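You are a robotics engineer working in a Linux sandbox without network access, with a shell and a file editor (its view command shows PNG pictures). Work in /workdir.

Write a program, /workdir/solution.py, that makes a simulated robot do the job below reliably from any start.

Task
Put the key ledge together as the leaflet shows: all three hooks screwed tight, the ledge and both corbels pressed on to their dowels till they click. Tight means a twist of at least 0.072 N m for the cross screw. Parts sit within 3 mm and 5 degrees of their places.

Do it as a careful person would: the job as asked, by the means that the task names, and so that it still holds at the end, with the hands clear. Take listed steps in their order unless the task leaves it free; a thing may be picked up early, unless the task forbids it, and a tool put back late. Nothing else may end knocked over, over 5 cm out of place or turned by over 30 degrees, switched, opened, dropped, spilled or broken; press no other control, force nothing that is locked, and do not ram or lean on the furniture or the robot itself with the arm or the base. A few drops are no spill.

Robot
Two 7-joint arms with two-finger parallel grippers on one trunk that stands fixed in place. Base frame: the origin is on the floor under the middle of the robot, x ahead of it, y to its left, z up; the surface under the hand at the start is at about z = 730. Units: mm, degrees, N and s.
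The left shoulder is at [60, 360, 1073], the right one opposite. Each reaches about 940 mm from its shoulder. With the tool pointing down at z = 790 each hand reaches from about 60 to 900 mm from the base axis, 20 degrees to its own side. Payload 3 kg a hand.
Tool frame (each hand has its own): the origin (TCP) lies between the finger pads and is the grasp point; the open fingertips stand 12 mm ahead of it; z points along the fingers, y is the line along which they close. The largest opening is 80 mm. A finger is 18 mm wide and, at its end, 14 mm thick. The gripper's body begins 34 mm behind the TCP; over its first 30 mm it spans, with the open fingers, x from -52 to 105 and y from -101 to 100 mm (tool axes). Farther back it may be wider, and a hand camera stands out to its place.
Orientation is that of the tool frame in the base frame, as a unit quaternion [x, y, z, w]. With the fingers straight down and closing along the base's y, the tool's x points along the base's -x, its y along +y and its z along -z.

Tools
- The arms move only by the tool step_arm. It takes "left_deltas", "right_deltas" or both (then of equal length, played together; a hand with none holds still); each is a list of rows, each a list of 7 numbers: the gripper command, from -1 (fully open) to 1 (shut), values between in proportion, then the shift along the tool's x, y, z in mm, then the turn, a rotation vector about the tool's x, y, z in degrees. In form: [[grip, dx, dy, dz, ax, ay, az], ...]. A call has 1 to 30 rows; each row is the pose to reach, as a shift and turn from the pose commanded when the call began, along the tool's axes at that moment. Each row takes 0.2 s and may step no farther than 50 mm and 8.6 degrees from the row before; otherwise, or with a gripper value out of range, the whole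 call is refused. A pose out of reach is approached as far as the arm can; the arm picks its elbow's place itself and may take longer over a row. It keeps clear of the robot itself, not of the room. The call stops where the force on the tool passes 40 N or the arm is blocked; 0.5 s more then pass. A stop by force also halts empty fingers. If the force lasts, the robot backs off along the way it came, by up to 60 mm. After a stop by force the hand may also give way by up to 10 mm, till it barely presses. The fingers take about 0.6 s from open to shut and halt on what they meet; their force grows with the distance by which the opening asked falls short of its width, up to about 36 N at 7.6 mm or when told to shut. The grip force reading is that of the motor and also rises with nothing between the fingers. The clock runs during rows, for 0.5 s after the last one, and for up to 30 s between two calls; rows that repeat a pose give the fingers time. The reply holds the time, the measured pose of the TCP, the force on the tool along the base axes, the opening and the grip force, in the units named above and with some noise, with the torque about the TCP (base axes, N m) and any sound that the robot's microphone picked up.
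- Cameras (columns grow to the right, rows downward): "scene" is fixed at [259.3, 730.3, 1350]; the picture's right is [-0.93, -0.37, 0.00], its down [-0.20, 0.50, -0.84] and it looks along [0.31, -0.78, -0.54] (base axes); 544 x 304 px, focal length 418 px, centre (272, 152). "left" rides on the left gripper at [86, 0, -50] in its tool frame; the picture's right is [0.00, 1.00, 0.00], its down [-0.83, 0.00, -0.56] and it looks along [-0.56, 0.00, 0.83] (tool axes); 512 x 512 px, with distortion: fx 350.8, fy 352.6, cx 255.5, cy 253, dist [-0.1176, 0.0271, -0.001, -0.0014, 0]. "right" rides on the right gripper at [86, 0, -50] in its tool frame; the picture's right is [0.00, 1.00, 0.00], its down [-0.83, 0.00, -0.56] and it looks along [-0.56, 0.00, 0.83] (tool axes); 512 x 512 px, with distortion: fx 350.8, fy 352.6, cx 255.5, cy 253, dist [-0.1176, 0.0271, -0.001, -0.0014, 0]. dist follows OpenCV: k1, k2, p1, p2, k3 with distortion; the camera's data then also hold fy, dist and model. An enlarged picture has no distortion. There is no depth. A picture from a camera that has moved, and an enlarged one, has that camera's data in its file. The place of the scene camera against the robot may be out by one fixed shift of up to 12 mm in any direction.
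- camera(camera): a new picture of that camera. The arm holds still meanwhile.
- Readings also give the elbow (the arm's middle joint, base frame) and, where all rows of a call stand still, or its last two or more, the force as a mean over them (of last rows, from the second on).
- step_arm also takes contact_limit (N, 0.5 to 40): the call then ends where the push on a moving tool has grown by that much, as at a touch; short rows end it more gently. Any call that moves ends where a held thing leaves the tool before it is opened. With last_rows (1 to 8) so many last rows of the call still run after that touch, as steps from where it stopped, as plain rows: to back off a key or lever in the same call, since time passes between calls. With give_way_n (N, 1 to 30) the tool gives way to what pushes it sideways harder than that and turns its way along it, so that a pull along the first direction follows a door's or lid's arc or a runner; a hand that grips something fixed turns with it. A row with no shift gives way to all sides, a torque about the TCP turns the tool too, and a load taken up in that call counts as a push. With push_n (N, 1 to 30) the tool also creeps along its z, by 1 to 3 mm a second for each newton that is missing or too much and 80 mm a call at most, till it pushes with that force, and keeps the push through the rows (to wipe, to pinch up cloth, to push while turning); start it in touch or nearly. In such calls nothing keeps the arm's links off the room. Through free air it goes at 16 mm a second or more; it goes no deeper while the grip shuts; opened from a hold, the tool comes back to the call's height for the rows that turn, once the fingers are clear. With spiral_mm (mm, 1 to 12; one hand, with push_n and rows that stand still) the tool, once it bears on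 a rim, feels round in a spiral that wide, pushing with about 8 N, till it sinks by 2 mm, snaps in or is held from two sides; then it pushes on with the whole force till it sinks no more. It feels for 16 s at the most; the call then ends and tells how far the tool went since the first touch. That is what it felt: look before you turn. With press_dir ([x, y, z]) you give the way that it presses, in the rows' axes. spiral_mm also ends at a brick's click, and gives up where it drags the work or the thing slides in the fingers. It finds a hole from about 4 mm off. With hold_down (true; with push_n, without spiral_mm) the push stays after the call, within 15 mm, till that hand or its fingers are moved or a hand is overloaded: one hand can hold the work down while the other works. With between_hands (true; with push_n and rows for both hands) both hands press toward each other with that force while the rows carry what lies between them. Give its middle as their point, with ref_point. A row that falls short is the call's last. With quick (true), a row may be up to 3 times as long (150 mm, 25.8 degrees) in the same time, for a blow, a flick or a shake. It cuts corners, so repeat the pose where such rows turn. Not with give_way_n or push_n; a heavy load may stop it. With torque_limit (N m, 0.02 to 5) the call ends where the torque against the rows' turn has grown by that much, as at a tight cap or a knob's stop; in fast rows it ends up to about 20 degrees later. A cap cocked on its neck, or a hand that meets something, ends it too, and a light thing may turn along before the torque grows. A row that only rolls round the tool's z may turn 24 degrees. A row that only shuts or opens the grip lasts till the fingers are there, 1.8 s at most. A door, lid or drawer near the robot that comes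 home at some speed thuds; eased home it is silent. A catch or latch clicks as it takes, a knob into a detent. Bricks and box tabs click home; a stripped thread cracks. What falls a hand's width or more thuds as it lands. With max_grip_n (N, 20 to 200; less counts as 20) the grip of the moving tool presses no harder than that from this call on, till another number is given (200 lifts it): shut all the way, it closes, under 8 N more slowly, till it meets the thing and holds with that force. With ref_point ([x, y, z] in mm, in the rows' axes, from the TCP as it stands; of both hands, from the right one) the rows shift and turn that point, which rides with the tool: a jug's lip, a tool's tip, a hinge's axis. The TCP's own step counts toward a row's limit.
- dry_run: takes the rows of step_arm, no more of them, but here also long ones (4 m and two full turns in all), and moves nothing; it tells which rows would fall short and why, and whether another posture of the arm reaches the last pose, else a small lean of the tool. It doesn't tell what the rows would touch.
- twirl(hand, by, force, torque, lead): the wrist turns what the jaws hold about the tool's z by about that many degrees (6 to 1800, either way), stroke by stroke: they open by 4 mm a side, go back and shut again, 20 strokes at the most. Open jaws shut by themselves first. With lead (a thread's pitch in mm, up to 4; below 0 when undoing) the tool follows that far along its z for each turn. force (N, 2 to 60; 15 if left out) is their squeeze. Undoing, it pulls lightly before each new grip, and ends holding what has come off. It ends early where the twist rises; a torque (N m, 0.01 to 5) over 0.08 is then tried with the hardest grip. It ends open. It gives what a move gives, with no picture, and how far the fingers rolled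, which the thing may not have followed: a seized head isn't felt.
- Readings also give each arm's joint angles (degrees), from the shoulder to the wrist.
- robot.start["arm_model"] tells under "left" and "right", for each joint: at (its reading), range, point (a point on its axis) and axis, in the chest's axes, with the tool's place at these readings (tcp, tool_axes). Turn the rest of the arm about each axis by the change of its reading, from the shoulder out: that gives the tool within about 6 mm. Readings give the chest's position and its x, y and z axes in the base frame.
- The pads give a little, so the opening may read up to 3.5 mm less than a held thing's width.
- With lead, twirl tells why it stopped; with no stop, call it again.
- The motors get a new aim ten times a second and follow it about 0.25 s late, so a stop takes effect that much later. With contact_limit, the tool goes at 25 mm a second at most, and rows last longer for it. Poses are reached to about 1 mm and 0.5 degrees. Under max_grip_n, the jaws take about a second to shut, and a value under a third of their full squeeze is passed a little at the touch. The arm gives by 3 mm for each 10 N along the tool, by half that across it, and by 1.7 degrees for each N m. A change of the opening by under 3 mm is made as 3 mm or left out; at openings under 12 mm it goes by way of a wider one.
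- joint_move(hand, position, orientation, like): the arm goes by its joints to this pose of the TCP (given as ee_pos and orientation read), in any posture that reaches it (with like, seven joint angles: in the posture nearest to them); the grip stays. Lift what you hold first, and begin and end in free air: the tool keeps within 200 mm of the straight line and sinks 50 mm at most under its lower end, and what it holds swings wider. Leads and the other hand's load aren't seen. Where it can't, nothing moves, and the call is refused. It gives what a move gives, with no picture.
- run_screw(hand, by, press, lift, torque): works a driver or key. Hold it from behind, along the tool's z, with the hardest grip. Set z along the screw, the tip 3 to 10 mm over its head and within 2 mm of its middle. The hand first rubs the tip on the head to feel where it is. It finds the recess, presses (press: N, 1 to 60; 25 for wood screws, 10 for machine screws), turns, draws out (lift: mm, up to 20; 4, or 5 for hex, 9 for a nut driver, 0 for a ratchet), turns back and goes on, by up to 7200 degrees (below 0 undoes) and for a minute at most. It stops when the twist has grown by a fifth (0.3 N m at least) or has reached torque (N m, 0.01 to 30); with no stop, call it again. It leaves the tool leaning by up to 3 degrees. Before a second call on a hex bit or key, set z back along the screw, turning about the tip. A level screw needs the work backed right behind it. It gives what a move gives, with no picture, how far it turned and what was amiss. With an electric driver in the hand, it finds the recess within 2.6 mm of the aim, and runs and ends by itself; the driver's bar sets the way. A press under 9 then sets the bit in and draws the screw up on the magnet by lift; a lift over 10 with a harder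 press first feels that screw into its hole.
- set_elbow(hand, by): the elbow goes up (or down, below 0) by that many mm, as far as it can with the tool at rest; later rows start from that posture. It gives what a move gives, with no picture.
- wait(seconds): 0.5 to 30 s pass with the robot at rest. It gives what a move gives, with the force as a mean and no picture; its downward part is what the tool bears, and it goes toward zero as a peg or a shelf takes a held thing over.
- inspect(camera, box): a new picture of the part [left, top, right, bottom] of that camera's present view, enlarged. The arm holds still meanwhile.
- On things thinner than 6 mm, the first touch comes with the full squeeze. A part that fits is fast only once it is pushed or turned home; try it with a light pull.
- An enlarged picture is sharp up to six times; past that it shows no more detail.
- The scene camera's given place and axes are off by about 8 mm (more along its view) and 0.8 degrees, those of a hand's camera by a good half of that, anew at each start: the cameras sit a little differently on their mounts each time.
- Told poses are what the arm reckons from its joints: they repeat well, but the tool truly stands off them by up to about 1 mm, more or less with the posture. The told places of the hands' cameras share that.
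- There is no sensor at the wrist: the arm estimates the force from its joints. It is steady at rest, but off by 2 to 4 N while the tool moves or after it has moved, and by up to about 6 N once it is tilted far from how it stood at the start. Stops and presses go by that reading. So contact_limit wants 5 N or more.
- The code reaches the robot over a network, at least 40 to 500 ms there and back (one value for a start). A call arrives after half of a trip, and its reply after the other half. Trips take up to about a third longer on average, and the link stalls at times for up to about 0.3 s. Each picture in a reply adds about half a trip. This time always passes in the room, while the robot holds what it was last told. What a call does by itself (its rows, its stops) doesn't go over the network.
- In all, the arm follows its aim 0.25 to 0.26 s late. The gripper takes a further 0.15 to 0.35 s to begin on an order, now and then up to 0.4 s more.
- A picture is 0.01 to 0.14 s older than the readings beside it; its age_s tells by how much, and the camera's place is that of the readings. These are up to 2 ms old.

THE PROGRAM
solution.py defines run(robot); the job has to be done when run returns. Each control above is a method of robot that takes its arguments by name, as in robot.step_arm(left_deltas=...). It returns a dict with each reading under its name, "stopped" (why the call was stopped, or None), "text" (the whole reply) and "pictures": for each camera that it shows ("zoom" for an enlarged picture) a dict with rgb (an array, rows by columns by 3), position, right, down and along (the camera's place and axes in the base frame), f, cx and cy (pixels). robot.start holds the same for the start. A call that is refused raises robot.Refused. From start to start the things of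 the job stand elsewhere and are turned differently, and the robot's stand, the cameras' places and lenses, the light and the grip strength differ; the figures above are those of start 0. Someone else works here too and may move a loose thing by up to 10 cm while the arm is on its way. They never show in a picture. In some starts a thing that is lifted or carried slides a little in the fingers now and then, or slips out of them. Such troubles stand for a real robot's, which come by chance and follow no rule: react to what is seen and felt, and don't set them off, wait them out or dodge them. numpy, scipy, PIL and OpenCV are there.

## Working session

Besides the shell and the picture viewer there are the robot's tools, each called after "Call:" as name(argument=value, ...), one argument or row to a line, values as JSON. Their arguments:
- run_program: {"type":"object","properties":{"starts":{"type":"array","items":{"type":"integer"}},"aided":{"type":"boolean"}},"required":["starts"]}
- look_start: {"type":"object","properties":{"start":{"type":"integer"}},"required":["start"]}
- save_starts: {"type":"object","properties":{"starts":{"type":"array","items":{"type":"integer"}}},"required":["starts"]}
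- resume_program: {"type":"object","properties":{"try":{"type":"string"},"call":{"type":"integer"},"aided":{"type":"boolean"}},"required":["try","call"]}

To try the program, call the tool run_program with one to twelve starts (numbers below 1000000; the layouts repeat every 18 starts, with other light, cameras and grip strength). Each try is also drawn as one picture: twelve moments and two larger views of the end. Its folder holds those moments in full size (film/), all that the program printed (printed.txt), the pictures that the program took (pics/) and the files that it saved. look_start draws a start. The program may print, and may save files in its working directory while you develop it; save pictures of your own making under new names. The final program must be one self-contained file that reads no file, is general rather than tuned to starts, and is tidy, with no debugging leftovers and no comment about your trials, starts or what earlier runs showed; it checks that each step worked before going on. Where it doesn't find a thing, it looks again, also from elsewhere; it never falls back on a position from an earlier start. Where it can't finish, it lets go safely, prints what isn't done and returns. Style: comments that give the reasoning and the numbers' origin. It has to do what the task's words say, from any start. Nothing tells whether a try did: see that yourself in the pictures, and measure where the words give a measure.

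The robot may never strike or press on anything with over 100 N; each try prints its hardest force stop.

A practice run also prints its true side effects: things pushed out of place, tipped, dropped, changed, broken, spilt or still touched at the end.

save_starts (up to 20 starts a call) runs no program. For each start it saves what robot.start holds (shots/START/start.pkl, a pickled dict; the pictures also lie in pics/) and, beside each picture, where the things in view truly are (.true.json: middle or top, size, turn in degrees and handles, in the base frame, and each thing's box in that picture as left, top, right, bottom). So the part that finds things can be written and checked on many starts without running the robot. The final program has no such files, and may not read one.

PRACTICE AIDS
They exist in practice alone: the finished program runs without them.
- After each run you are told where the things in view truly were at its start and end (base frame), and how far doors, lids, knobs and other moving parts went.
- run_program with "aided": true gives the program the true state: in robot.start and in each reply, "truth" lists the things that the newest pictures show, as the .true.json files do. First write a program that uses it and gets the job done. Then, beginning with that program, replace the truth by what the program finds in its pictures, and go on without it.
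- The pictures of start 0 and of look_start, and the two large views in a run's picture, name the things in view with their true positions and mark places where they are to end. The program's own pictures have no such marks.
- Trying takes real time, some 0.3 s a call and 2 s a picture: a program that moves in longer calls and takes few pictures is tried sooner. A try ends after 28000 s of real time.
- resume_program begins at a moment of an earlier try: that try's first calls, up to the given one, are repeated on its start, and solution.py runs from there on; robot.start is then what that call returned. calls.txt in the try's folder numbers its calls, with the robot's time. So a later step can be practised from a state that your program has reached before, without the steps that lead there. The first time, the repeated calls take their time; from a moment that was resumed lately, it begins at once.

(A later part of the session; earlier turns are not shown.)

View /tmp/chk.png

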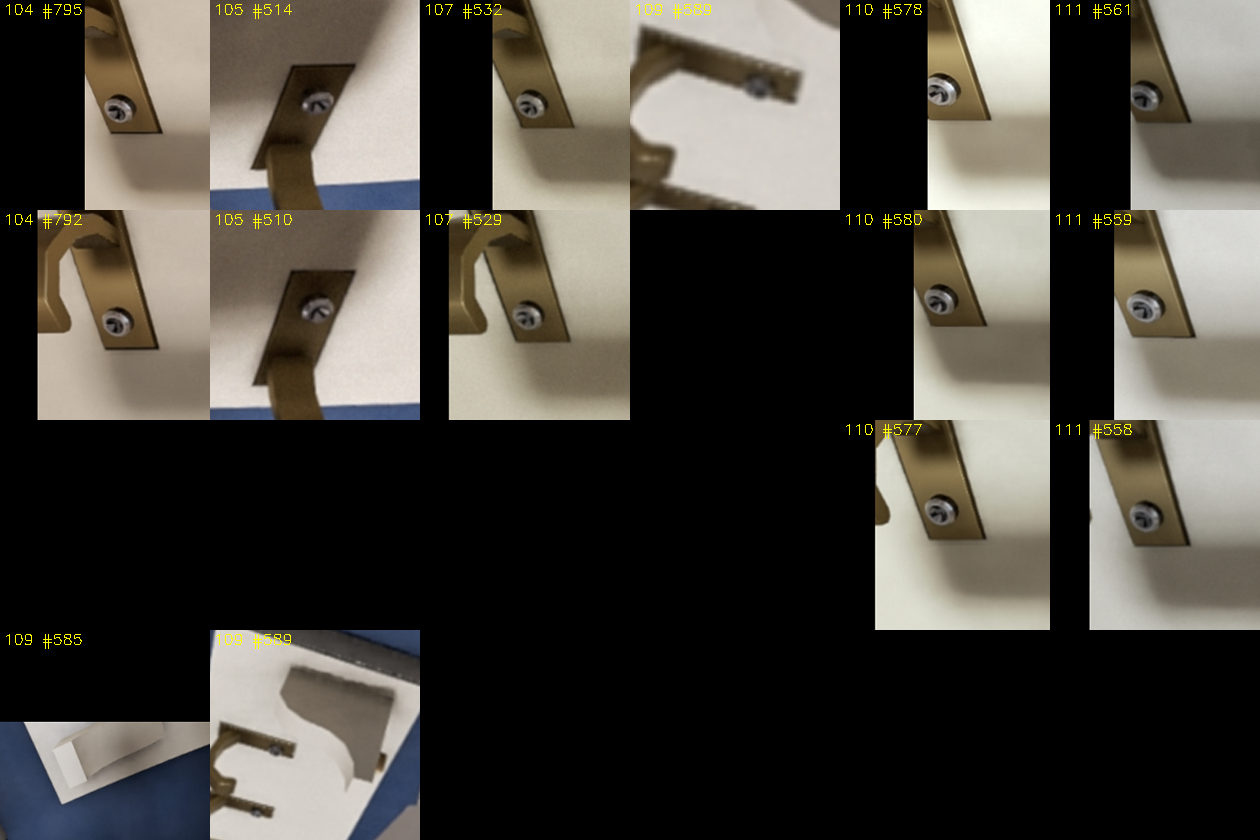

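```bash
cd /workdir; cmp solution.py /tmp/solution_B.py && echo same; wc -l solution.py; grep -c "lost its load" runs/031_start*/printed.txt; ls runs | tail -15
```

```text
same
2536 solution.py
runs/031_start100/printed.txt:1
runs/031_start101/printed.txt:0
runs/031_start102/printed.txt:5
runs/031_start103/printed.txt:2
runs/031_start104/printed.txt:3
runs/031_start105/printed.txt:0
runs/031_start106/printed.txt:5
runs/031_start107/printed.txt:0
runs/031_start108/printed.txt:0
runs/031_start109/printed.txt:2
runs/031_start110/printed.txt:3
runs/031_start111/printed.txt:0
030_start50
030_start52
030_start53
031_start100
031_start101
031_start102
031_start103
031_start104
031_start105
031_start106
031_start107
031_start108
031_start109
031_start110
031_start111
```

```bash
cd /workdir; sed -n 1,420p solution.py
```

```text
"""Puts the key ledge together in the leaflet's order: hooks, screws, corbels, ledge.

There is no depth, so every thing is a model of lines that is fitted to the edges in the hand
cameras' pictures. The cameras are first calibrated on the back board. Each part is measured again
before it is gripped, in the hand and at its seat, and goes the last millimetres by touch. A part
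that can't reach its seat in one grip is set down and taken anew. After any trouble the robot frees
its hands, looks for what has moved and tries again, in another way if there is one.

Poses are 4 x 4 matrices in the base frame; units are mm, degrees and N.
"""

import re
from collections import namedtuple
from contextlib import suppress
from functools import cache, cached_property, partial, reduce
from itertools import chain, filterfalse, islice, product

import cv2
import numpy as np
from scipy.spatial import ConvexHull
from scipy.spatial.transform import Rotation


# ------------------------------------------------------------------ geometry

X, Y, Z = np.eye(3)


def unit(v):
    v = np.asarray(v, float)
    return v / np.maximum(np.linalg.norm(v, axis=-1, keepdims=True), 1e-9)


def rot(axis, degrees):
    return Rotation.from_rotvec(unit(axis) * np.radians(degrees)).as_matrix()


def frame(p=(0, 0, 0), R=np.eye(3)):
    """A pose as a 4 x 4 matrix."""
    T = np.eye(4)
    T[:3, :3], T[:3, 3] = R, p
    return T


def nudge(v):
    """A pose from a shift (mm) and a rotation vector (degrees)."""
    return frame(v[:3], cv2.Rodrigues(np.radians(np.array(v[3:6], float)))[0])


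def inv(T):
    return frame(-T[:3, :3].T @ T[:3, 3], T[:3, :3].T)


def apply(T, points):
    return np.asarray(points, float) @ T[:3, :3].T + T[:3, 3]


def apply_each(poses, points):
    return points @ poses[:, :3, :3].transpose(0, 2, 1) + poses[:, None, :3, 3]


def shifted(T, v):
    """The pose T moved by v along the base axes."""
    return frame(T[:3, 3] + v, T[:3, :3])


def turn_vector(R):
    return Rotation.from_matrix(R[:3, :3]).as_rotvec(degrees=True)


def turn_between(A, B):
    return np.linalg.norm(turn_vector(A[:3, :3].T @ B[:3, :3]))


def angle(a, b):
    return np.degrees(np.arccos(np.clip(unit(a) @ unit(b), -1, 1)))


def swing(a, b):
    """The shortest turn that takes direction a to direction b."""
    axis = np.cross(a, b)
    return rot(axis if np.linalg.norm(axis) > 1e-6 else Y, angle(a, b))


def heading(v):
    return np.degrees(np.arctan2(v[..., 1], v[..., 0]))


def wrap(degrees):
    return (degrees + 180) % 360 - 180


def box_corners(x, y, z):
    return np.array([(a, b, c) for a in x for b in y for c in z], float)


def disc(radius):
    return cv2.getStructuringElement(cv2.MORPH_ELLIPSE, (2 * radius + 1,) * 2)


class Shape:
    """A solid made of convex pieces, with the lines that a camera sees of it."""

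    def __init__(self, spacing=2.0):
        self.spacing = spacing
        self.pieces, self.planes = [], []
        self.rods = np.zeros((0, 5))  # of turned faces: a point of the axis, radius, slope
        self.points, self.tangents = np.zeros((0, 3)), np.zeros((0, 3))
        # Between two faces that blend into each other a line shows only as
        # outline; their normals tell when. Zero normals: it always shows.
        self.normals = np.zeros((0, 2, 3))

    def piece(self, corners):
        self.pieces.append(np.array(corners, float))
        self.planes.append(np.unique(ConvexHull(corners).equations.round(5), axis=0))

    def add(self, points, tangents, normals=np.zeros((2, 3))):
        self.points = np.vstack([self.points, points])
        self.tangents = np.vstack([self.tangents, np.broadcast_to(tangents, points.shape)])
        self.normals = np.vstack([self.normals, np.broadcast_to(normals, (len(points), 2, 3))])

    def along(self, a, b):
        n = max(1, int(round(np.linalg.norm(b - a) / self.spacing)))
        return a + np.outer((np.arange(n) + 0.5) / n, b - a)

    def line(self, a, b, normals=np.zeros((2, 3))):
        a, b = np.array(a, float), np.array(b, float)
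        self.add(self.along(a, b), unit(b - a), normals)

    def loop(self, corners):
        for a, b in zip(corners, np.roll(corners, -1, axis=0)):
            self.line(a, b)

    def rectangle(self, x, y, z):
        self.loop(np.array([(x[0], y[0], z), (x[1], y[0], z), (x[1], y[1], z), (x[0], y[1], z)]))

    def circle(self, centre, radius, slopes=None):
        """A circle about z; with the slopes of the faces that meet there, only as outline."""
        a = np.linspace(0, 2 * np.pi, max(10, int(2 * np.pi * radius / self.spacing)), endpoint=False)
        out = np.c_[np.cos(a), np.sin(a), 0 * a]
        normals = np.zeros((2, 3)) if slopes is None else np.stack([out - k * Z for k in slopes], axis=1)
        self.add(centre + radius * out, np.cross(Z, out), normals)

    def prism(self, profile, half_width, blended=()):
        """The lines of an (x, z) profile drawn out along y."""
        ring = np.array([(x, 0, z) for x, z in profile], float)
        side = half_width * Y
        self.loop(ring + side)
        self.loop(ring - side)
        normals = unit(np.cross(np.roll(ring, -1, axis=0) - ring, Y))
        for i, p in enumerate(ring):
            self.line(p - side, p + side, normals[[i - 1, i]] * (i in blended))

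    def slab(self, profile, half_width):
        self.piece([(x, y, z) for x, z in profile for y in (-half_width, half_width)])

    def block(self, x, y, z):
        self.piece(box_corners(x, y, z))
        for level in z:
            self.rectangle(x, y, level)
        for a in x:
            for b in y:
                self.line((a, b, z[0]), (a, b, z[1]))

    def rod(self, foot, profile, sharp=()):
        """A turned piece along z, from (height, radius) pairs; it has visible rings at those in sharp."""
        a = np.arange(12) * np.pi / 6
        rings = [np.c_[r * np.cos(a), r * np.sin(a), 0 * a + z] + foot for z, r in profile]
        slopes = [1e3] + [(r1 - r0) / (z1 - z0) for (z0, r0), (z1, r1) in zip(profile, profile[1:])] + [-1e3]
        first = 0
        for i, (z, radius) in enumerate(profile):
            self.circle(foot + z * Z, radius, None if i in sharp else slopes[i:i + 2])
            if i:
                ends = self.along(np.array(profile[i - 1], float), np.array(profile[i], float))
                self.rods = np.vstack([self.rods, np.c_[foot + np.outer(ends[:, 0], Z), ends[:, 1],
                                                        [slopes[i]] * len(ends)]])
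            if slopes[i + 1] > slopes[i] or i == len(profile) - 1:  # a convex stretch ends here
                self.piece(np.vstack(rings[first:i + 1]))
                first = i

    def hides(self, eye, points):
        """Which of the points lie behind this solid, seen from eye."""
        hidden = np.zeros(len(points), bool)
        way = eye - points
        for planes in self.planes:
            # The faces are drawn in by 0.15 mm so that a line doesn't hide itself.
            height = points @ planes[:, :3].T + planes[:, 3] + 0.15
            slope = way @ planes[:, :3].T
            slope[np.abs(slope) < 1e-9] = 1e-9
            cut = -height / slope
            enter = np.where(slope < 0, cut, 0).max(axis=1, initial=0)
            leave = np.where(slope > 0, cut, 1).min(axis=1, initial=1)
            hidden |= enter < leave
        return hidden

    def lines(self, eye):
        """Points and directions of the lines that can be seen from eye."""
        facing = np.einsum('nkj,nj->nk', self.normals, eye - self.points)
        shows = facing[:, 0] * facing[:, 1] <= 0
        points, tangents = [self.points[shows]], [self.tangents[shows]]
        # A turned face shows its outline where the line of sight grazes it.
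        way, radius, slope = eye - self.rods[:, :3], self.rods[:, 3:4], self.rods[:, 4:]
        toward = unit(way * (1, 1, 0))
        cosine = (radius + slope * way[:, 2:]) / np.maximum(np.hypot(way[:, :1], way[:, 1:2]), 1e-9)
        grazed = np.abs(cosine[:, 0]) < 1
        for side in (1, -1):
            out = cosine * toward + side * np.sqrt(np.maximum(1 - cosine ** 2, 0)) * np.cross(Z, toward)
            points.append((self.rods[:, :3] + radius * out)[grazed])
            tangents.append(unit(Z + slope * out)[grazed])
        points, tangents = np.vstack(points), np.vstack(tangents)
        seen = ~self.hides(eye, points)
        return points[seen], tangents[seen]

    def distance(self, points):
        """How far points are from the solid (short of the truth near its corners)."""
        return np.min([(points @ p[:, :3].T + p[:, 3]).max(axis=1) for p in self.planes], axis=0)

    @cached_property
    def corners(self):
        return np.vstack(self.pieces)

    @cached_property
    def middle(self):
        return (self.corners.min(axis=0) + self.corners.max(axis=0)) / 2

    @cached_property
    def size(self):
        return np.ptp(self.corners, axis=0).max()

    @cached_property
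    def skin(self):
        """Points all over its faces, about one spacing apart."""
        points = [self.corners]
        for corners in self.pieces:
            for a, b, c in corners[ConvexHull(corners).simplices]:
                points += [self.along(a + t * (b - a), a + t * (c - a))
                           for t in np.linspace(0, 1, 2 + int(np.linalg.norm([b - a, c - a]) / self.spacing))]
        points = np.vstack(points)
        _, first = np.unique(np.floor(points / self.spacing), axis=0, return_index=True)
        return np.unique(np.vstack([self.corners, points[first]]), axis=0)


# --------------------------------------------------------------------- models
# All sizes are in mm and were measured on enlarged pictures of the kit.
# A part's frame has its origin under its middle, and the axes that the back
# board has once the part is mounted: x toward the ledge, z up.

MAT_HEIGHT = 8          # the blue work board stands that much above the table
MAT_SIZE = (310, 680)
STRIP_HOLES = [(-120, y, 0) for y in (-30, -75, -120)]
BOARD_TOP = 19
POCKET_DEPTH = 3
POCKETS = [(-24, y) for y in (95, 0, -95)]
HOOK_PLATE = 4
HOOK_HOLE, HOOK_END, HOOK_SIDE = 13, 24, 9  # from the hook's middle
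SCREW_SHANK, SCREW_HEAD = 18, 4
SCREW_LENGTH = SCREW_SHANK + SCREW_HEAD
SCREW_DROP = 13         # a screw falls that far into its hook's hole before its thread bites
SCREW_HOLES = [(x + HOOK_HOLE, y, BOARD_TOP - POCKET_DEPTH + HOOK_PLATE - SCREW_DROP) for x, y in POCKETS]
DOWELS = [(x, side * y) for side in (1, -1) for x, y in ((-4, 172), (28, 172), (52, 120))]
DOWEL_HEIGHT = 12.5
CORBEL_SEATS = [(13, 172), (13, -172)]
LEDGE_SEAT = (52, 0)
LEDGE_HEIGHT, LEDGE_END = 68, 210
DRIVER_BUTT, DRIVER_BALANCE, DRIVER_TIP = -104, -38, 100.3  # along its z, from the handle's front
DRIVER_ORANGE = (-95, -13)  # the middles of the handle's orange ends
FINGERTIP = 12
SIDE_WALL = 600         # from the mat's middle
TABLE = 730             # about, as the task tells


def make_board():
    shape = Shape(4)
    shape.piece(box_corners((-60, 60), (-200, 200), (0, BOARD_TOP - POCKET_DEPTH)))
    between = [((-49, 1), y) for y in ((-200, -105), (-85, -10), (10, 85), (105, 200))]
    for x, y in between + [(x, (-200, 200)) for x in ((-60, -49), (1, 60))]:
        shape.piece(box_corners(x, y, (0, BOARD_TOP)))
    shape.rectangle((-60, 60), (-200, 200), BOARD_TOP)
    for x, y in POCKETS:
        shape.rectangle((x - 24.6, x + 24.6), (y - 9.55, y + 9.55), BOARD_TOP - 0.6)  # below its chamfer
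        for radius in (2.95, 4.7):  # the threaded brass insert
            shape.circle((x + HOOK_HOLE, y, BOARD_TOP - POCKET_DEPTH), radius)
    for x, y in DOWELS:
        shape.rod(np.array([x, y, BOARD_TOP]), [(0, 3.95), (DOWEL_HEIGHT - 1.5, 3.95), (DOWEL_HEIGHT, 2.4)])
    return shape


def make_hook(with_plate=True):
    outer = [(-15.6, 3.8), (-21.4, 11.4), (-23.5, 23.5), (-20.1, 34.6), (-10.4, 40.6), (-2.6, 39.6), (-1.1, 38.6)]
    inner = [(-10, 3.8), (-17, 13.5), (-18.7, 23), (-16, 31.7), (-9.6, 35.8), (-3.3, 34.9), (-1.5, 35.5)]
    tip = [(-0.6, 37)]
    shape = Shape(2)
    if with_plate:
        shape.block((-HOOK_END, HOOK_END), (-HOOK_SIDE, HOOK_SIDE), (0, HOOK_PLATE - 0.2))  # its edges are bevelled
        shape.circle((HOOK_HOLE, 0, HOOK_PLATE - 0.2), 3)
    shape.prism(outer + tip + inner[::-1], 6.95, blended=range(1, 14))
    for i in range(len(outer) - 1):
        shape.slab(outer[i:i + 2] + inner[i:i + 2] + tip * (i == 5), 6.95)
    return shape


def make_corbel():
    ogee = [(20, 54), (18, 46), (11, 37), (1, 32), (-13, 30), (-23, 26), (-30, 19)]
    shape = Shape(2.5)
    shape.prism([(-30, 0), (30, 0), (30, 54)] + ogee, 10, blended=range(4, 9))
    shape.slab([(-30, 0), (1, 0)] + ogee[3:], 10)
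    for (x1, z1), (x0, z0) in zip(ogee[:3], ogee[1:4]):
        shape.slab([(x0, 0), (30, 0), (30, z1), (x1, z1), (x0, z0)], 10)
    return shape


def make_screw():
    shape = Shape(1.2)
    shape.rod(np.zeros(3), [(0, 1.8), (1, 2.5), (SCREW_SHANK, 2.5)])
    shape.rod(np.zeros(3), [(SCREW_SHANK, 4.47), (20.8, 4.47), (SCREW_LENGTH, 3.55)], sharp=(0, 1))
    shape.circle((0, 0, SCREW_LENGTH), 2.87)  # the mouth of the recess
    return shape


def make_ledge(spacing=4, shows=lambda y: y < np.inf):
    """The ledge, with its lines at those places along it that are to show."""
    nose = [(8 * np.cos(a), LEDGE_HEIGHT - 8 + 8 * np.sin(a)) for a in np.radians(range(0, 181, 45))]
    shape = Shape(spacing)
    shape.prism([(-8, 0), (8, 0)] + nose, LEDGE_END, blended=range(2, 7))
    shape.slab([(-8, 0), (8, 0)] + nose, LEDGE_END)
    keep = shows(shape.points[:, 1])
    shape.points, shape.tangents, shape.normals = shape.points[keep], shape.tangents[keep], shape.normals[keep]
    return shape


def make_driver():
    shape = Shape(3)
    shape.rod(np.zeros(3), [(DRIVER_BUTT, 5), (-102.4, 10.5), (-99, 15.2), (-94, 16.6), (-87.5, 16.45), (-52, 16.2),
                            (-40, 15.35), (-24.5, 12.35), (-17, 12.7), (-7, 13.3), (-3, 10.75), (-1, 8)],
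              sharp=(4, 7))  # where orange meets black
    shape.rod(np.zeros(3), [(-1, 2.83), (85, 2.83), (96.5, 2.8), (DRIVER_TIP, 0.6)], sharp=(1,))
    return shape


def make_leaflet():
    """The leaflet on its stand; origin under the middle of its lower edge."""
    shape = Shape(6)
    shape.slab([(0, 0), (153, 265), (193, 0)], 210)
    shape.loop(np.array([(0, -210, 0), (0, 210, 0), (153, 210, 265), (153, -210, 265)]))
    return shape


def make_mat():
    """The blue work board with its strip and chocks; origin on its top, under the back board."""
    shape = Shape(5)
    shape.block((-160, 150), (-340, 340), (-MAT_HEIGHT, 0))
    shape.block((-135, -105), (-140, -10), (0, 9))
    for floor in STRIP_HOLES:
        shape.circle(floor + 9 * Z, 2.7)
    for side in (1, -1):
        shape.block((-12, 2), (-290 + 16 * side, -290 + 24 * side), (0, 14))
        for y in (-150, 150):
            shape.block((120 + 9.5 * side, 120 + 17.5 * side), (y - 15, y + 15), (0, 14))
    return shape


def make_walls():
    """The walls behind the table and on its right, in the mat's frame."""
    shape = Shape()
    shape.piece(box_corners((385, 480), (-700, 600), (-MAT_HEIGHT, 1500)))
    shape.piece(box_corners((-500, 385), (-700, -SIDE_WALL), (-MAT_HEIGHT, 1500)))
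    return shape


def make_finger(side):
    """A finger at an opening of zero, in the tool frame, with the outline of its black pad."""
    shape = Shape(5)
    shape.piece(box_corners((-8.7, 8.7), (0, 14 * side), (-6.4, FINGERTIP)))
    shape.piece(np.vstack([box_corners((-10.5, 10.5), (a * side, b * side), [z])
                           for a, b, z in ((8.3, 15, -6.4), (13, 26.5, -22), (13, 26.5, -34))]))
    return shape


def make_pad(side):
    """The edges of a black finger pad that its hand's camera sees, at an opening of zero."""
    shape = Shape(1)
    for a, b in (((8.7, 9.1, -5.4), (7.8, 9.55, 7.25)), ((7.7, 8.05, -6.4), (-7.7, 8.05, -6.4)),
                 ((-8.7, 1.5, -6.4), (-8.7, 7, -6.4)), ((7.8, 2.5, 9.25), (7.8, 11, 9.25))):
        shape.line(np.multiply(a, (1, side, 1)), np.multiply(b, (1, side, 1)))
    return shape


def make_palm():
    """The gripper's body, the box on its back, its camera and the wrist, in the tool frame."""
    shape = Shape(13)
    shape.piece(np.vstack([box_corners((-21, 21), (-101, 101), [-34]),
                           box_corners((-31, 31), (-104, 104), (-85, -105))]))
    shape.piece(box_corners((-53, -28), (-17, 17), (-46, -86)))
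    shape.slab([(96, -47), (110, -68), (88, -87), (30, -103), (30, -90), (73, -62)], 16)
    shape.piece(box_corners((-45, 45), (-100, 100), (-105, -150)))
    shape.piece(box_corners((-50, 50), (-50, 50), (-150, -285)))
    return shape


BOARD, HOOK, CORBEL, SCREW = make_board(), make_hook(), make_corbel(), make_screw()
LEDGE, DRIVER, MAT, LEAFLET = make_ledge(), make_driver(), make_mat(), make_leaflet()
CURL, WALLS, PALM = make_hook(with_plate=False), make_walls(), make_palm()
LEDGE_ENDS = {side: make_ledge(2, lambda y: side * y > LEDGE_END - 25) for side in (1, -1)}
LEDGE_BOTH_ENDS = make_ledge(2, lambda y: np.abs(y) > LEDGE_END - 25)
FINGERS = {side: make_finger(side) for side in (1, -1)}
PADS = {side: make_pad(side) for side in (1, -1)}


def fingers_at(tool, gap):
    return [(FINGERS[side], tool @ frame(side * gap / 2 * Y)) for side in (1, -1)]


# A pinch is a point of a part, the line along which the fingers close there, the
# part's width, and how much less it is liked than the best one.
Pinch = namedtuple('Pinch', 'point axis width cost')
# Rests are the directions (in the part's frame) that can point down when it lies still,
# the first as it is mounted. A turned part looks the same after any turn about its z.
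Kind = namedtuple('Kind', 'name shape turned rests pinches')

HOOKS = Kind('hook', HOOK, False, ((0, 0, -1), (0, 1, 0.06), (0, -1, 0.06), (-1, 0, 0.02), (0.8, 0, 0.6)), (
```

```bash
cd /workdir; ls src dev; wc -l src/*; cat dev/mk.sh; cat dev/j1.py; echo ------; cat dev/x2.py; echo -----; cat dev/x4.py; echo -----; cat dev/x5.py
```

```text
dev:
a1.py
a10.py
a11.py
a2.py
a3.py
a4.py
a5.py
a6.py
a7.py
a8.py
a9.py
base.py
bn.py
clean.py
dist.py
dv.py
e1.py
e2.py
e3.py
e4.py
e5.py
e6.py
e7.py
e8.py
ecommon.py
ed.py
f1.py
f2.py
f3.py
f4.py
fake.py
fd.py
fk.sh
fl.py
fl2.py
ik.py
j1.py
k1.py
k2.py
k3.py
k4.py
k5.py
k6.py
k7.py
k8.py
l2.py
lg.sh
lst.py
m.png
m2.png
m3.png
mL.png
mR.png
mc.py
mk.sh
mon.sh
mon.txt
mont.py
mount005_start0L.npy
mount005_start0R.npy
mount005_start4L.npy
mount005_start4R.npy
mountL.npy
mountR.npy
o1.txt
o2.txt
old_geom.py
p1.py
p2.py
pl.py
rb.py
rec.py
rs.py
rs2.py
rv.py
t1.py
t2.py
t3.py
t4.py
t5.py
t7.py
tj.py
tp.py
vis0.py
w1.py
x1.py
x2.py
x3.py
x4.py
x5.py
x6.py

src:
a_geom.py
b_models.py
c_view.py
d_hand.py
e_bench.py
f_find.py
g_plan.py
h_work.py
i_carry.py
j_job.py
   240 src/a_geom.py
   203 src/b_models.py
   148 src/c_view.py
   329 src/d_hand.py
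   113 src/e_bench.py
   314 src/f_find.py
   202 src/g_plan.py
   276 src/h_work.py
   260 src/i_carry.py
   487 src/j_job.py
  2572 total
#!/bin/bash
cd /workdir; cat src/[a-z]_*.py dev/rec.py "$@" > solution.py; python3 -c "import solution"
START=int(os.getcwd().split('start')[-1].split('_')[0]) if 'start' in os.getcwd() else -1
REC=[None]
def fmt(x):
    if isinstance(x,(float,np.floating)): return f'{x:.2f}'
    if isinstance(x,tuple): return ' '.join(map(fmt,x))
    return str(x)
def DEBUG(*a,view=None,show=(),trouble=None):
    if view is not None: dump(str(a[0]).replace(' ','_'),view,show)
    log(f't{REC[0].t:.0f}',*map(fmt,a),f'#{dump.n}' if view is not None else '')
    if trouble is not None and not isinstance(trouble,Trouble): log('BUG',traceback.format_exc())
    if a[0] in ('DONE','TROUBLE'): true('hook','screw','corbel','ledge','screwdriver','board')
def true(*names):
    if REC[0].truth: log('   TRUE',' '.join(f"{t['name'].split()[-1][:6]}{tuple(round(c) for c in t['centre'])}y{t['yaw']:.0f}t{t['tilt']:.0f}".replace(' ','') for t in REC[0].truth if t['name'].split()[-1] in names and t['name']!='work board'))
SEEKS=[]; plain_seek=Scout.seek
def seek(self,views,near=None):
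    b=self.bench
    if any(p.lost for p in b.parts) and (SEEKS or near is not None or REC[0].t>200):
        SEEKS.append(dict(t=REC[0].t,views=[vpack(v) for v in views],near=near,mat=b.mat,board=b.board,leaflet=b.leaflet,truth=REC[0].truth,parts=[(p.kind.name,p.pose,p.lost,p.seat) for p in b.parts]))
        pickle.dump(SEEKS,open('seeks.pkl','wb'))
    return plain_seek(self,views,near)
Scout.seek=seek
plain_run=run
------
LIMIT,CPU_LIMIT=3600,900
def main(robot):
    REC[0]=robot; plain_run(robot)
run=recorded(main)
-----
LIMIT,CPU_LIMIT=1250,600
PLAN={0:[(LEDGES,112,0),(LEDGES,66,0),(LEDGES,95,0)],1:[(LEDGES,100,0),(LEDGES,75,0)],2:[(LEDGES,85,0),(LEDGES,52,0)],
      3:[(LEDGES,60,0),(LEDGES,105,0)],5:[(LEDGES,72,0),(LEDGES,90,0)],9:[(LEDGES,90,0),(LEDGES,57,0)],
      6:[(SCREWS,-72,60),(SCREWS,-85,-70),(SCREWS,-30,45),(DRIVERS,-40,0)],8:[(HOOKS,-75,40),(SCREWS,-70,-60),(SCREWS,-95,-100),(SCREWS,-165,30)],
      10:[(SCREWS,-68,100),(SCREWS,-10,-50),(SCREWS,-100,-50),(DRIVERS,-90,-100)],11:[(HOOKS,-30,50),(HOOKS,-100,-60),(SCREWS,-66,0),(SCREWS,-150,-90)],
      14:[(SCREWS,-75,0),(SCREWS,-75,120),(SCREWS,-140,-40),(DRIVERS,0,-150)],15:[(CORBELS,-70,100),(CORBELS,-20,-100),(HOOKS,-62,-30),(SCREWS,-80,-120)]}
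def main(robot):
    REC[0]=robot; job=Job(robot); drops=list(PLAN[START]); kinds={d[0] for d in drops}; skew=[[90,45,60,30,75,0][START%6]]
    job.survey()
    for h in job.hands:
        if START%2==(h is job.left):
            job.make_way(h); job.travel(h,frame((600,h.side*100,950),upright(80))); DEBUG('before unwind',h.read('joint angles')); h.unwind(h.ease); DEBUG('after',h.read('joint angles'),h.pose[:3,3])
    plain_travel=job.travel
    def travel(hand,goal):
        part=hand.load; d=next((d for d in drops if part and d[0] is part.kind and hand.leg.last and job.leg is not None),None)
        if d is None: return plain_travel(hand,goal)
        drops.remove(d); b=job.bench; now=apply(hand.aim@hand.hold,part.shape.middle); want=apply(b.mat,(d[1],d[2],0))
        at=shifted(hand.aim,(want-now)*(1,1,0)); 
        if part.kind is LEDGES:
            hgt=job.level_for(hand,[goal]); at[2,3]=hgt; hand.move(shifted(hand.aim,Z*(hgt-hand.aim[2,3])),step=30)
            hand.move(shifted(at,4*X)); hand.grip=0.2; hand.play([shifted(at,-k*X) for k in (0,0,6,12)])
        else:
            at[2,3]=job.level_for(hand,[at]); plain_travel(hand,at); hand.grip=-0.3; hand.play([shifted(at,k*X) for k in (0,0,5,10)])
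        hand.grip=1.0; hand.move(shifted(hand.aim,40*Z)); hand.readings[hand.name+'_finger_gap']=0; DEBUG('LAB dropped',part.kind.name,d[1:])
        force[0]=part.kind is SCREWS and len([x for x in drops if x[0] is SCREWS])==0
        raise Slip('lab')
    job.travel=travel; force=[False]; plain_reach=job.reachable
    def reachable(part,*offers):
        if force[0] and len(offers)==2 and abs(part.pose[2,2])<0.5:
            force[0]=False; DEBUG('LAB forced rough',skew[0])
            offers=[(l for l in offers[1] if abs(np.degrees(np.arcsin(abs(l.grasp[2,1])))-skew[0])<9)]+[offers[0]]
        return plain_reach(part,*offers)
    job.reachable=reachable; plain_todo=job.to_do
    def to_do():
        keep=['corbel','ledge'] if LEDGES in kinds else ['hook(s)','screw(s) in']+['corbel']*(CORBELS in kinds)+['back']
        steps=[s for s in plain_todo() if any(w in s[0] for w in keep)]
        if not steps and any(d[0] is DRIVERS for d in drops): return [('driver',lambda turn: job.take_driver())]
        return steps
    job.to_do=to_do; job.work(); job.clear_away(); print([w for w,_ in to_do()])
run=recorded(main)
-----
LIMIT,CPU_LIMIT=800,500
def main(robot):
    REC[0]=robot; job=Job(robot); job.survey(); L=job.bench.parts[0]; true('ledge')
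    if START in (1,9):
        def rows(start,up,over,landed,tipped):
            now=lambda: frame((job.left.aim+job.right.aim)[:3,3]/2,job.right.aim[:3,:3])
            o=dict(between_hands=True,push_n=SQUEEZE)
            job.play_both(start,[start]*5+[shifted(start,8*Z)]+line(shifted(start,8*Z),up,25,8),**o)
            job.left.call('wait',seconds=1.0); DEBUG('waited',job.left.read('force'),job.right.read('force'),job.left.pose[:3,3],job.right.pose[:3,3]); job.left.picture(); true('ledge')
            job.play_both(now(),line(now(),over,25,5)+line(over,shifted(landed,8*Z),25,8),**o); job.left.picture(); true('ledge')
            job.play_both(now(),line(now(),shifted(landed,-2*Z),2.5,8)+line(shifted(landed,-2*Z),shifted(tipped,-2*Z),3,8),**o); job.left.picture(); true('ledge')
        job.squeeze_rows=rows
    for roll in (90,-90) if START in (0,1) else (-90,90):
        try:
            job.turn_ledge(L,(roll,)); DEBUG('LAID',roll_of(L.pose),L.lost); true('ledge')
            job.stand_up(L); DEBUG('STOOD',roll_of(L.pose),L.lost); true('ledge')
        except Trouble as t:
            DEBUG('TROUBLE',t); job.focus=L; job.recover(1)
    job.press_on(LEDGES,0); true('ledge'); job.clear_away()
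run=recorded(main)
```

```bash
cd /workdir; grep -n "^class \|^def \|^    def " solution.py | sed -n 60,400p
```

```text
496:    def scale(self, point):
500:    def inside(self, pixels, margin=2):
504:    def sample(image, pixels):
509:    def visible(self, shape, pose, others=(), camera=None):
522:    def edges(self, at, run, reach):
539:def fit(sights, slack, reaches):
579:def refine(views, shape, pose, slack, reaches, others=(), about=None):
604:class Trouble(Exception):
608:class Slip(Trouble):
612:def upright(yaw, lean=0):
617:def lean_of(tools):
621:def attitude(R):
627:def told_camera(picture):
632:def line(start, goal, step_mm, step_degrees, long_way=False):
642:class Arm:
646:    def __init__(self, model, chest):
654:    def forward(self, joints):
665:    def follow(self, joints, goal):
675:    def raised(self, joints):
687:    def margins(self, joints, goal, most_swivel):
694:    def elbow_stops(self, joints, poses, just_raised=False, leeway=0):
716:class Hand:
719:    def __init__(self, robot, name, readings):
733:    def read(self, what):
737:    def pose(self):
741:    def gap(self):
745:    def holding(self):
750:    def body(self):
753:    def call(self, control, **arguments):
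764:    def wrist(self, tools):
779:    def strain(self, tools):
792:    def path(self, goals, step_mm=ROW_MM, step_degrees=ROW_DEGREES):
803:    def can_reach(self, *goals, leeway=0):
809:    def row(self, step):
812:    def play(self, poses, **options):
826:    def rebase(self):
833:    def move(self, *goals, step=ROW_MM, turn=ROW_DEGREES, settle=2):
849:    def raise_elbow(self):
853:    def go_by_joints(self, goal):
861:    def trim(self, goal, within=0.35, tries=6):
870:    def touch(self, way, limit, step=2):
876:    def open(self, gap=80):
882:    def shut(self):
889:    def view_of(self, picture):
894:    def picture(self):
897:    def zoom(self, points, margin=8):
908:    def viewpoints(self, target, distance, yaw, lean):
923:class Relief:
928:    def __init__(self, table, flat, holes, tall):
935:    def pile(self, solids):
950:    def cells(self, points):
953:    def height(self, points, beside=0):
960:    def room(self, points, beside=0):
964:    def settle(self, shape, pose):
967:    def lay(self, shape, spot, R):
972:class Part:
975:    def __init__(self, kind, pose=None, lost=True):
982:class Bench:
985:    def __init__(self, mat, board):
991:    def place_of(self, part):
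994:    def flat(self):
997:    def tall(self, *without):
1000:    def solids(self, *without):
1003:    def relief_of(self, tall):
1010:    def ground(self):
1013:    def relief(self, *without):
1016:    def free_spots(self, part):
1036:class EdgeMap:
1040:    def __init__(self, view, point, slack, known=()):
1058:    def rate(self, shape, pose, shifts, others=()):
1074:    def look_up(self, layers, pixels, layer):
1079:def grid(reach, step, axes=(X, Y)):
1084:def search(views, shape, poses, shifts, slack, others=()):
1092:def find_board(views, table):
1119:def covered(view, solids):
1131:def ledge_votes(view, board, solids):
1144:def ledge_at(middle, yaw, roll):
1149:def rolled(ledge, degrees):
1153:def ledge_by_colour(views, board, solids, last):
1159:    def best(pose, shifts):
1173:def ledge_by_ends(views, poses, slack, reach, solids):
1192:def find_ledge(views, board, solids, last):
1203:def find_driver(views, area, ground, solids):
1212:    def redness(points):
1222:    def reddest(points):
1238:def guesses(kind, rests, spot, ground):
1254:def identify(maps, kind, rests, spot, ground, others):
1271:def worth(match):
1276:def convincing(kind, match):
1280:def classify(maps, kinds, spot, ground, solids):
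1297:def find_parts(views, wanted, area, ground, flat, tall, closer):
1358:def grasps_of(kind):
1373:def finger_points(*gaps):
1377:def crowding(tools, width, relief, spare=SPARE):
1388:def twins(kind, pose):
1399:class Station:
1402:    def __init__(self, kind, poses, hands, relief, fuss=lambda tools: 0):
1417:    def pose(self, h, g):
1421:def alike(kind, a, b):
1426:def steady_rests(kind):
1430:def slantedness(tools):
1435:def relays(kind, spots, hands, relief, been):
1452:def legs(kind, start, goal, hands, get_relays):
1472:def rough_legs(part, spots, hands, relief):
1497:def end_tools(middles):
1502:def end_presses(ledge, lean):
1519:def tipped_over_edge(ledge, roll):
1524:def squeezes(ledge, targets, most_tip, hands, relief):
1530:    def effort(middles):
1555:class Scout:
1558:    def __init__(self, robot):
1564:    def now(self):
1567:    def other(self, hand):
1570:    def holder_of(self, part):
1575:    def level_for(self, hand, stops):
1589:    def routes(self, hand, goal, leeway=0):
1601:    def unwind(self, hand):
1611:    def travel(self, hand, goal):
1624:    def park(self, hand):
1632:    def make_way(self, hand):
1635:    def back_off(self, hand, height=60):
1638:    def go_and_look(self, hand, target, distance, yaw, lean):
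1647:    def free_hand(self, point):
1652:    def first_look(self):
1663:    def tour(self, hand, stops):
1667:    def calibrate(self, hand, views):
1692:    def survey(self):
1722:    def close_ups(self, spot, kind):
1728:    def seek(self, views, near=None):
1759:    def review(self, views, near=None):
1770:    def look_round(self, part):
1780:    def look_everywhere(self, turn):
1786:    def locate_board(self, views, near=None):
1802:    def sight(self, hand, part, pose, slack):
1819:def way_out(tool):
1824:def squared(hold, grasp):
1830:class Porter(Scout):
1833:    def __init__(self, robot):
1838:    def station(self, part, pose, **options):
1841:    def next_leg(self, part, goal, been):
1858:    def is_like_failed(self, leg):
1863:    def reachable(self, part, *offers):
1875:    def grip(self, part, leg):
1906:    def levelled(self, part):
1914:    def is_level(self, part):
1917:    def fetch(self, part, goal):
1932:    def measure_load(self, hand):
1955:    def release(self, hand, height=60):
1962:    def put(self, hand, target, measure=True):
1974:    def set_down(self, hand, wished):
1990:    def carry_between(self, *goals, step, first=0):
2006:    def ledge_ways(self, ledge, wishes):
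2028:    def turn_ledge(self, ledge, wishes):
2054:    def stand_up(self, ledge):
2085:def handover_pose(worker):
2092:def crookedness(tools, place, kind):
2097:class Job(Porter):
2099:    def __init__(self, robot):
2108:    def parts(self, kind):
2111:    def on_seat(self, kind, seat):
2117:    def next_part(self, kind, turn):
2130:    def bring(self, part, seat, hover):
2160:    def lower(self, hand, target, start, end, step=0.7):
2169:    def misfit(self, hand, part, seat, slack, *feared):
2192:    def mount_hook(self, turn):
2217:    def hole_seen(self, hand, seat):
2231:    def insert_screw(self, turn):
2253:    def press(self, hand, force, way=24):
2256:    def press_on(self, kind, turn):
2287:    def press_home(self, part, turn):
2306:    def hand_over(self, giver, taker, worker):
2338:    def driving_pose(self, hand, tip, point, twist=0):
2344:    def take_driver(self):
2374:    def aim_driver(self, hand, seat, twist, offset):
2399:    def tighten(self, turn):
2420:    def return_driver(self, turn):
2448:    def to_do(self):
2466:    def free_hands(self):
2483:    def recover(self, turn):
2496:    def work(self):
2517:    def clear_away(self):
2531:def run(robot):
```

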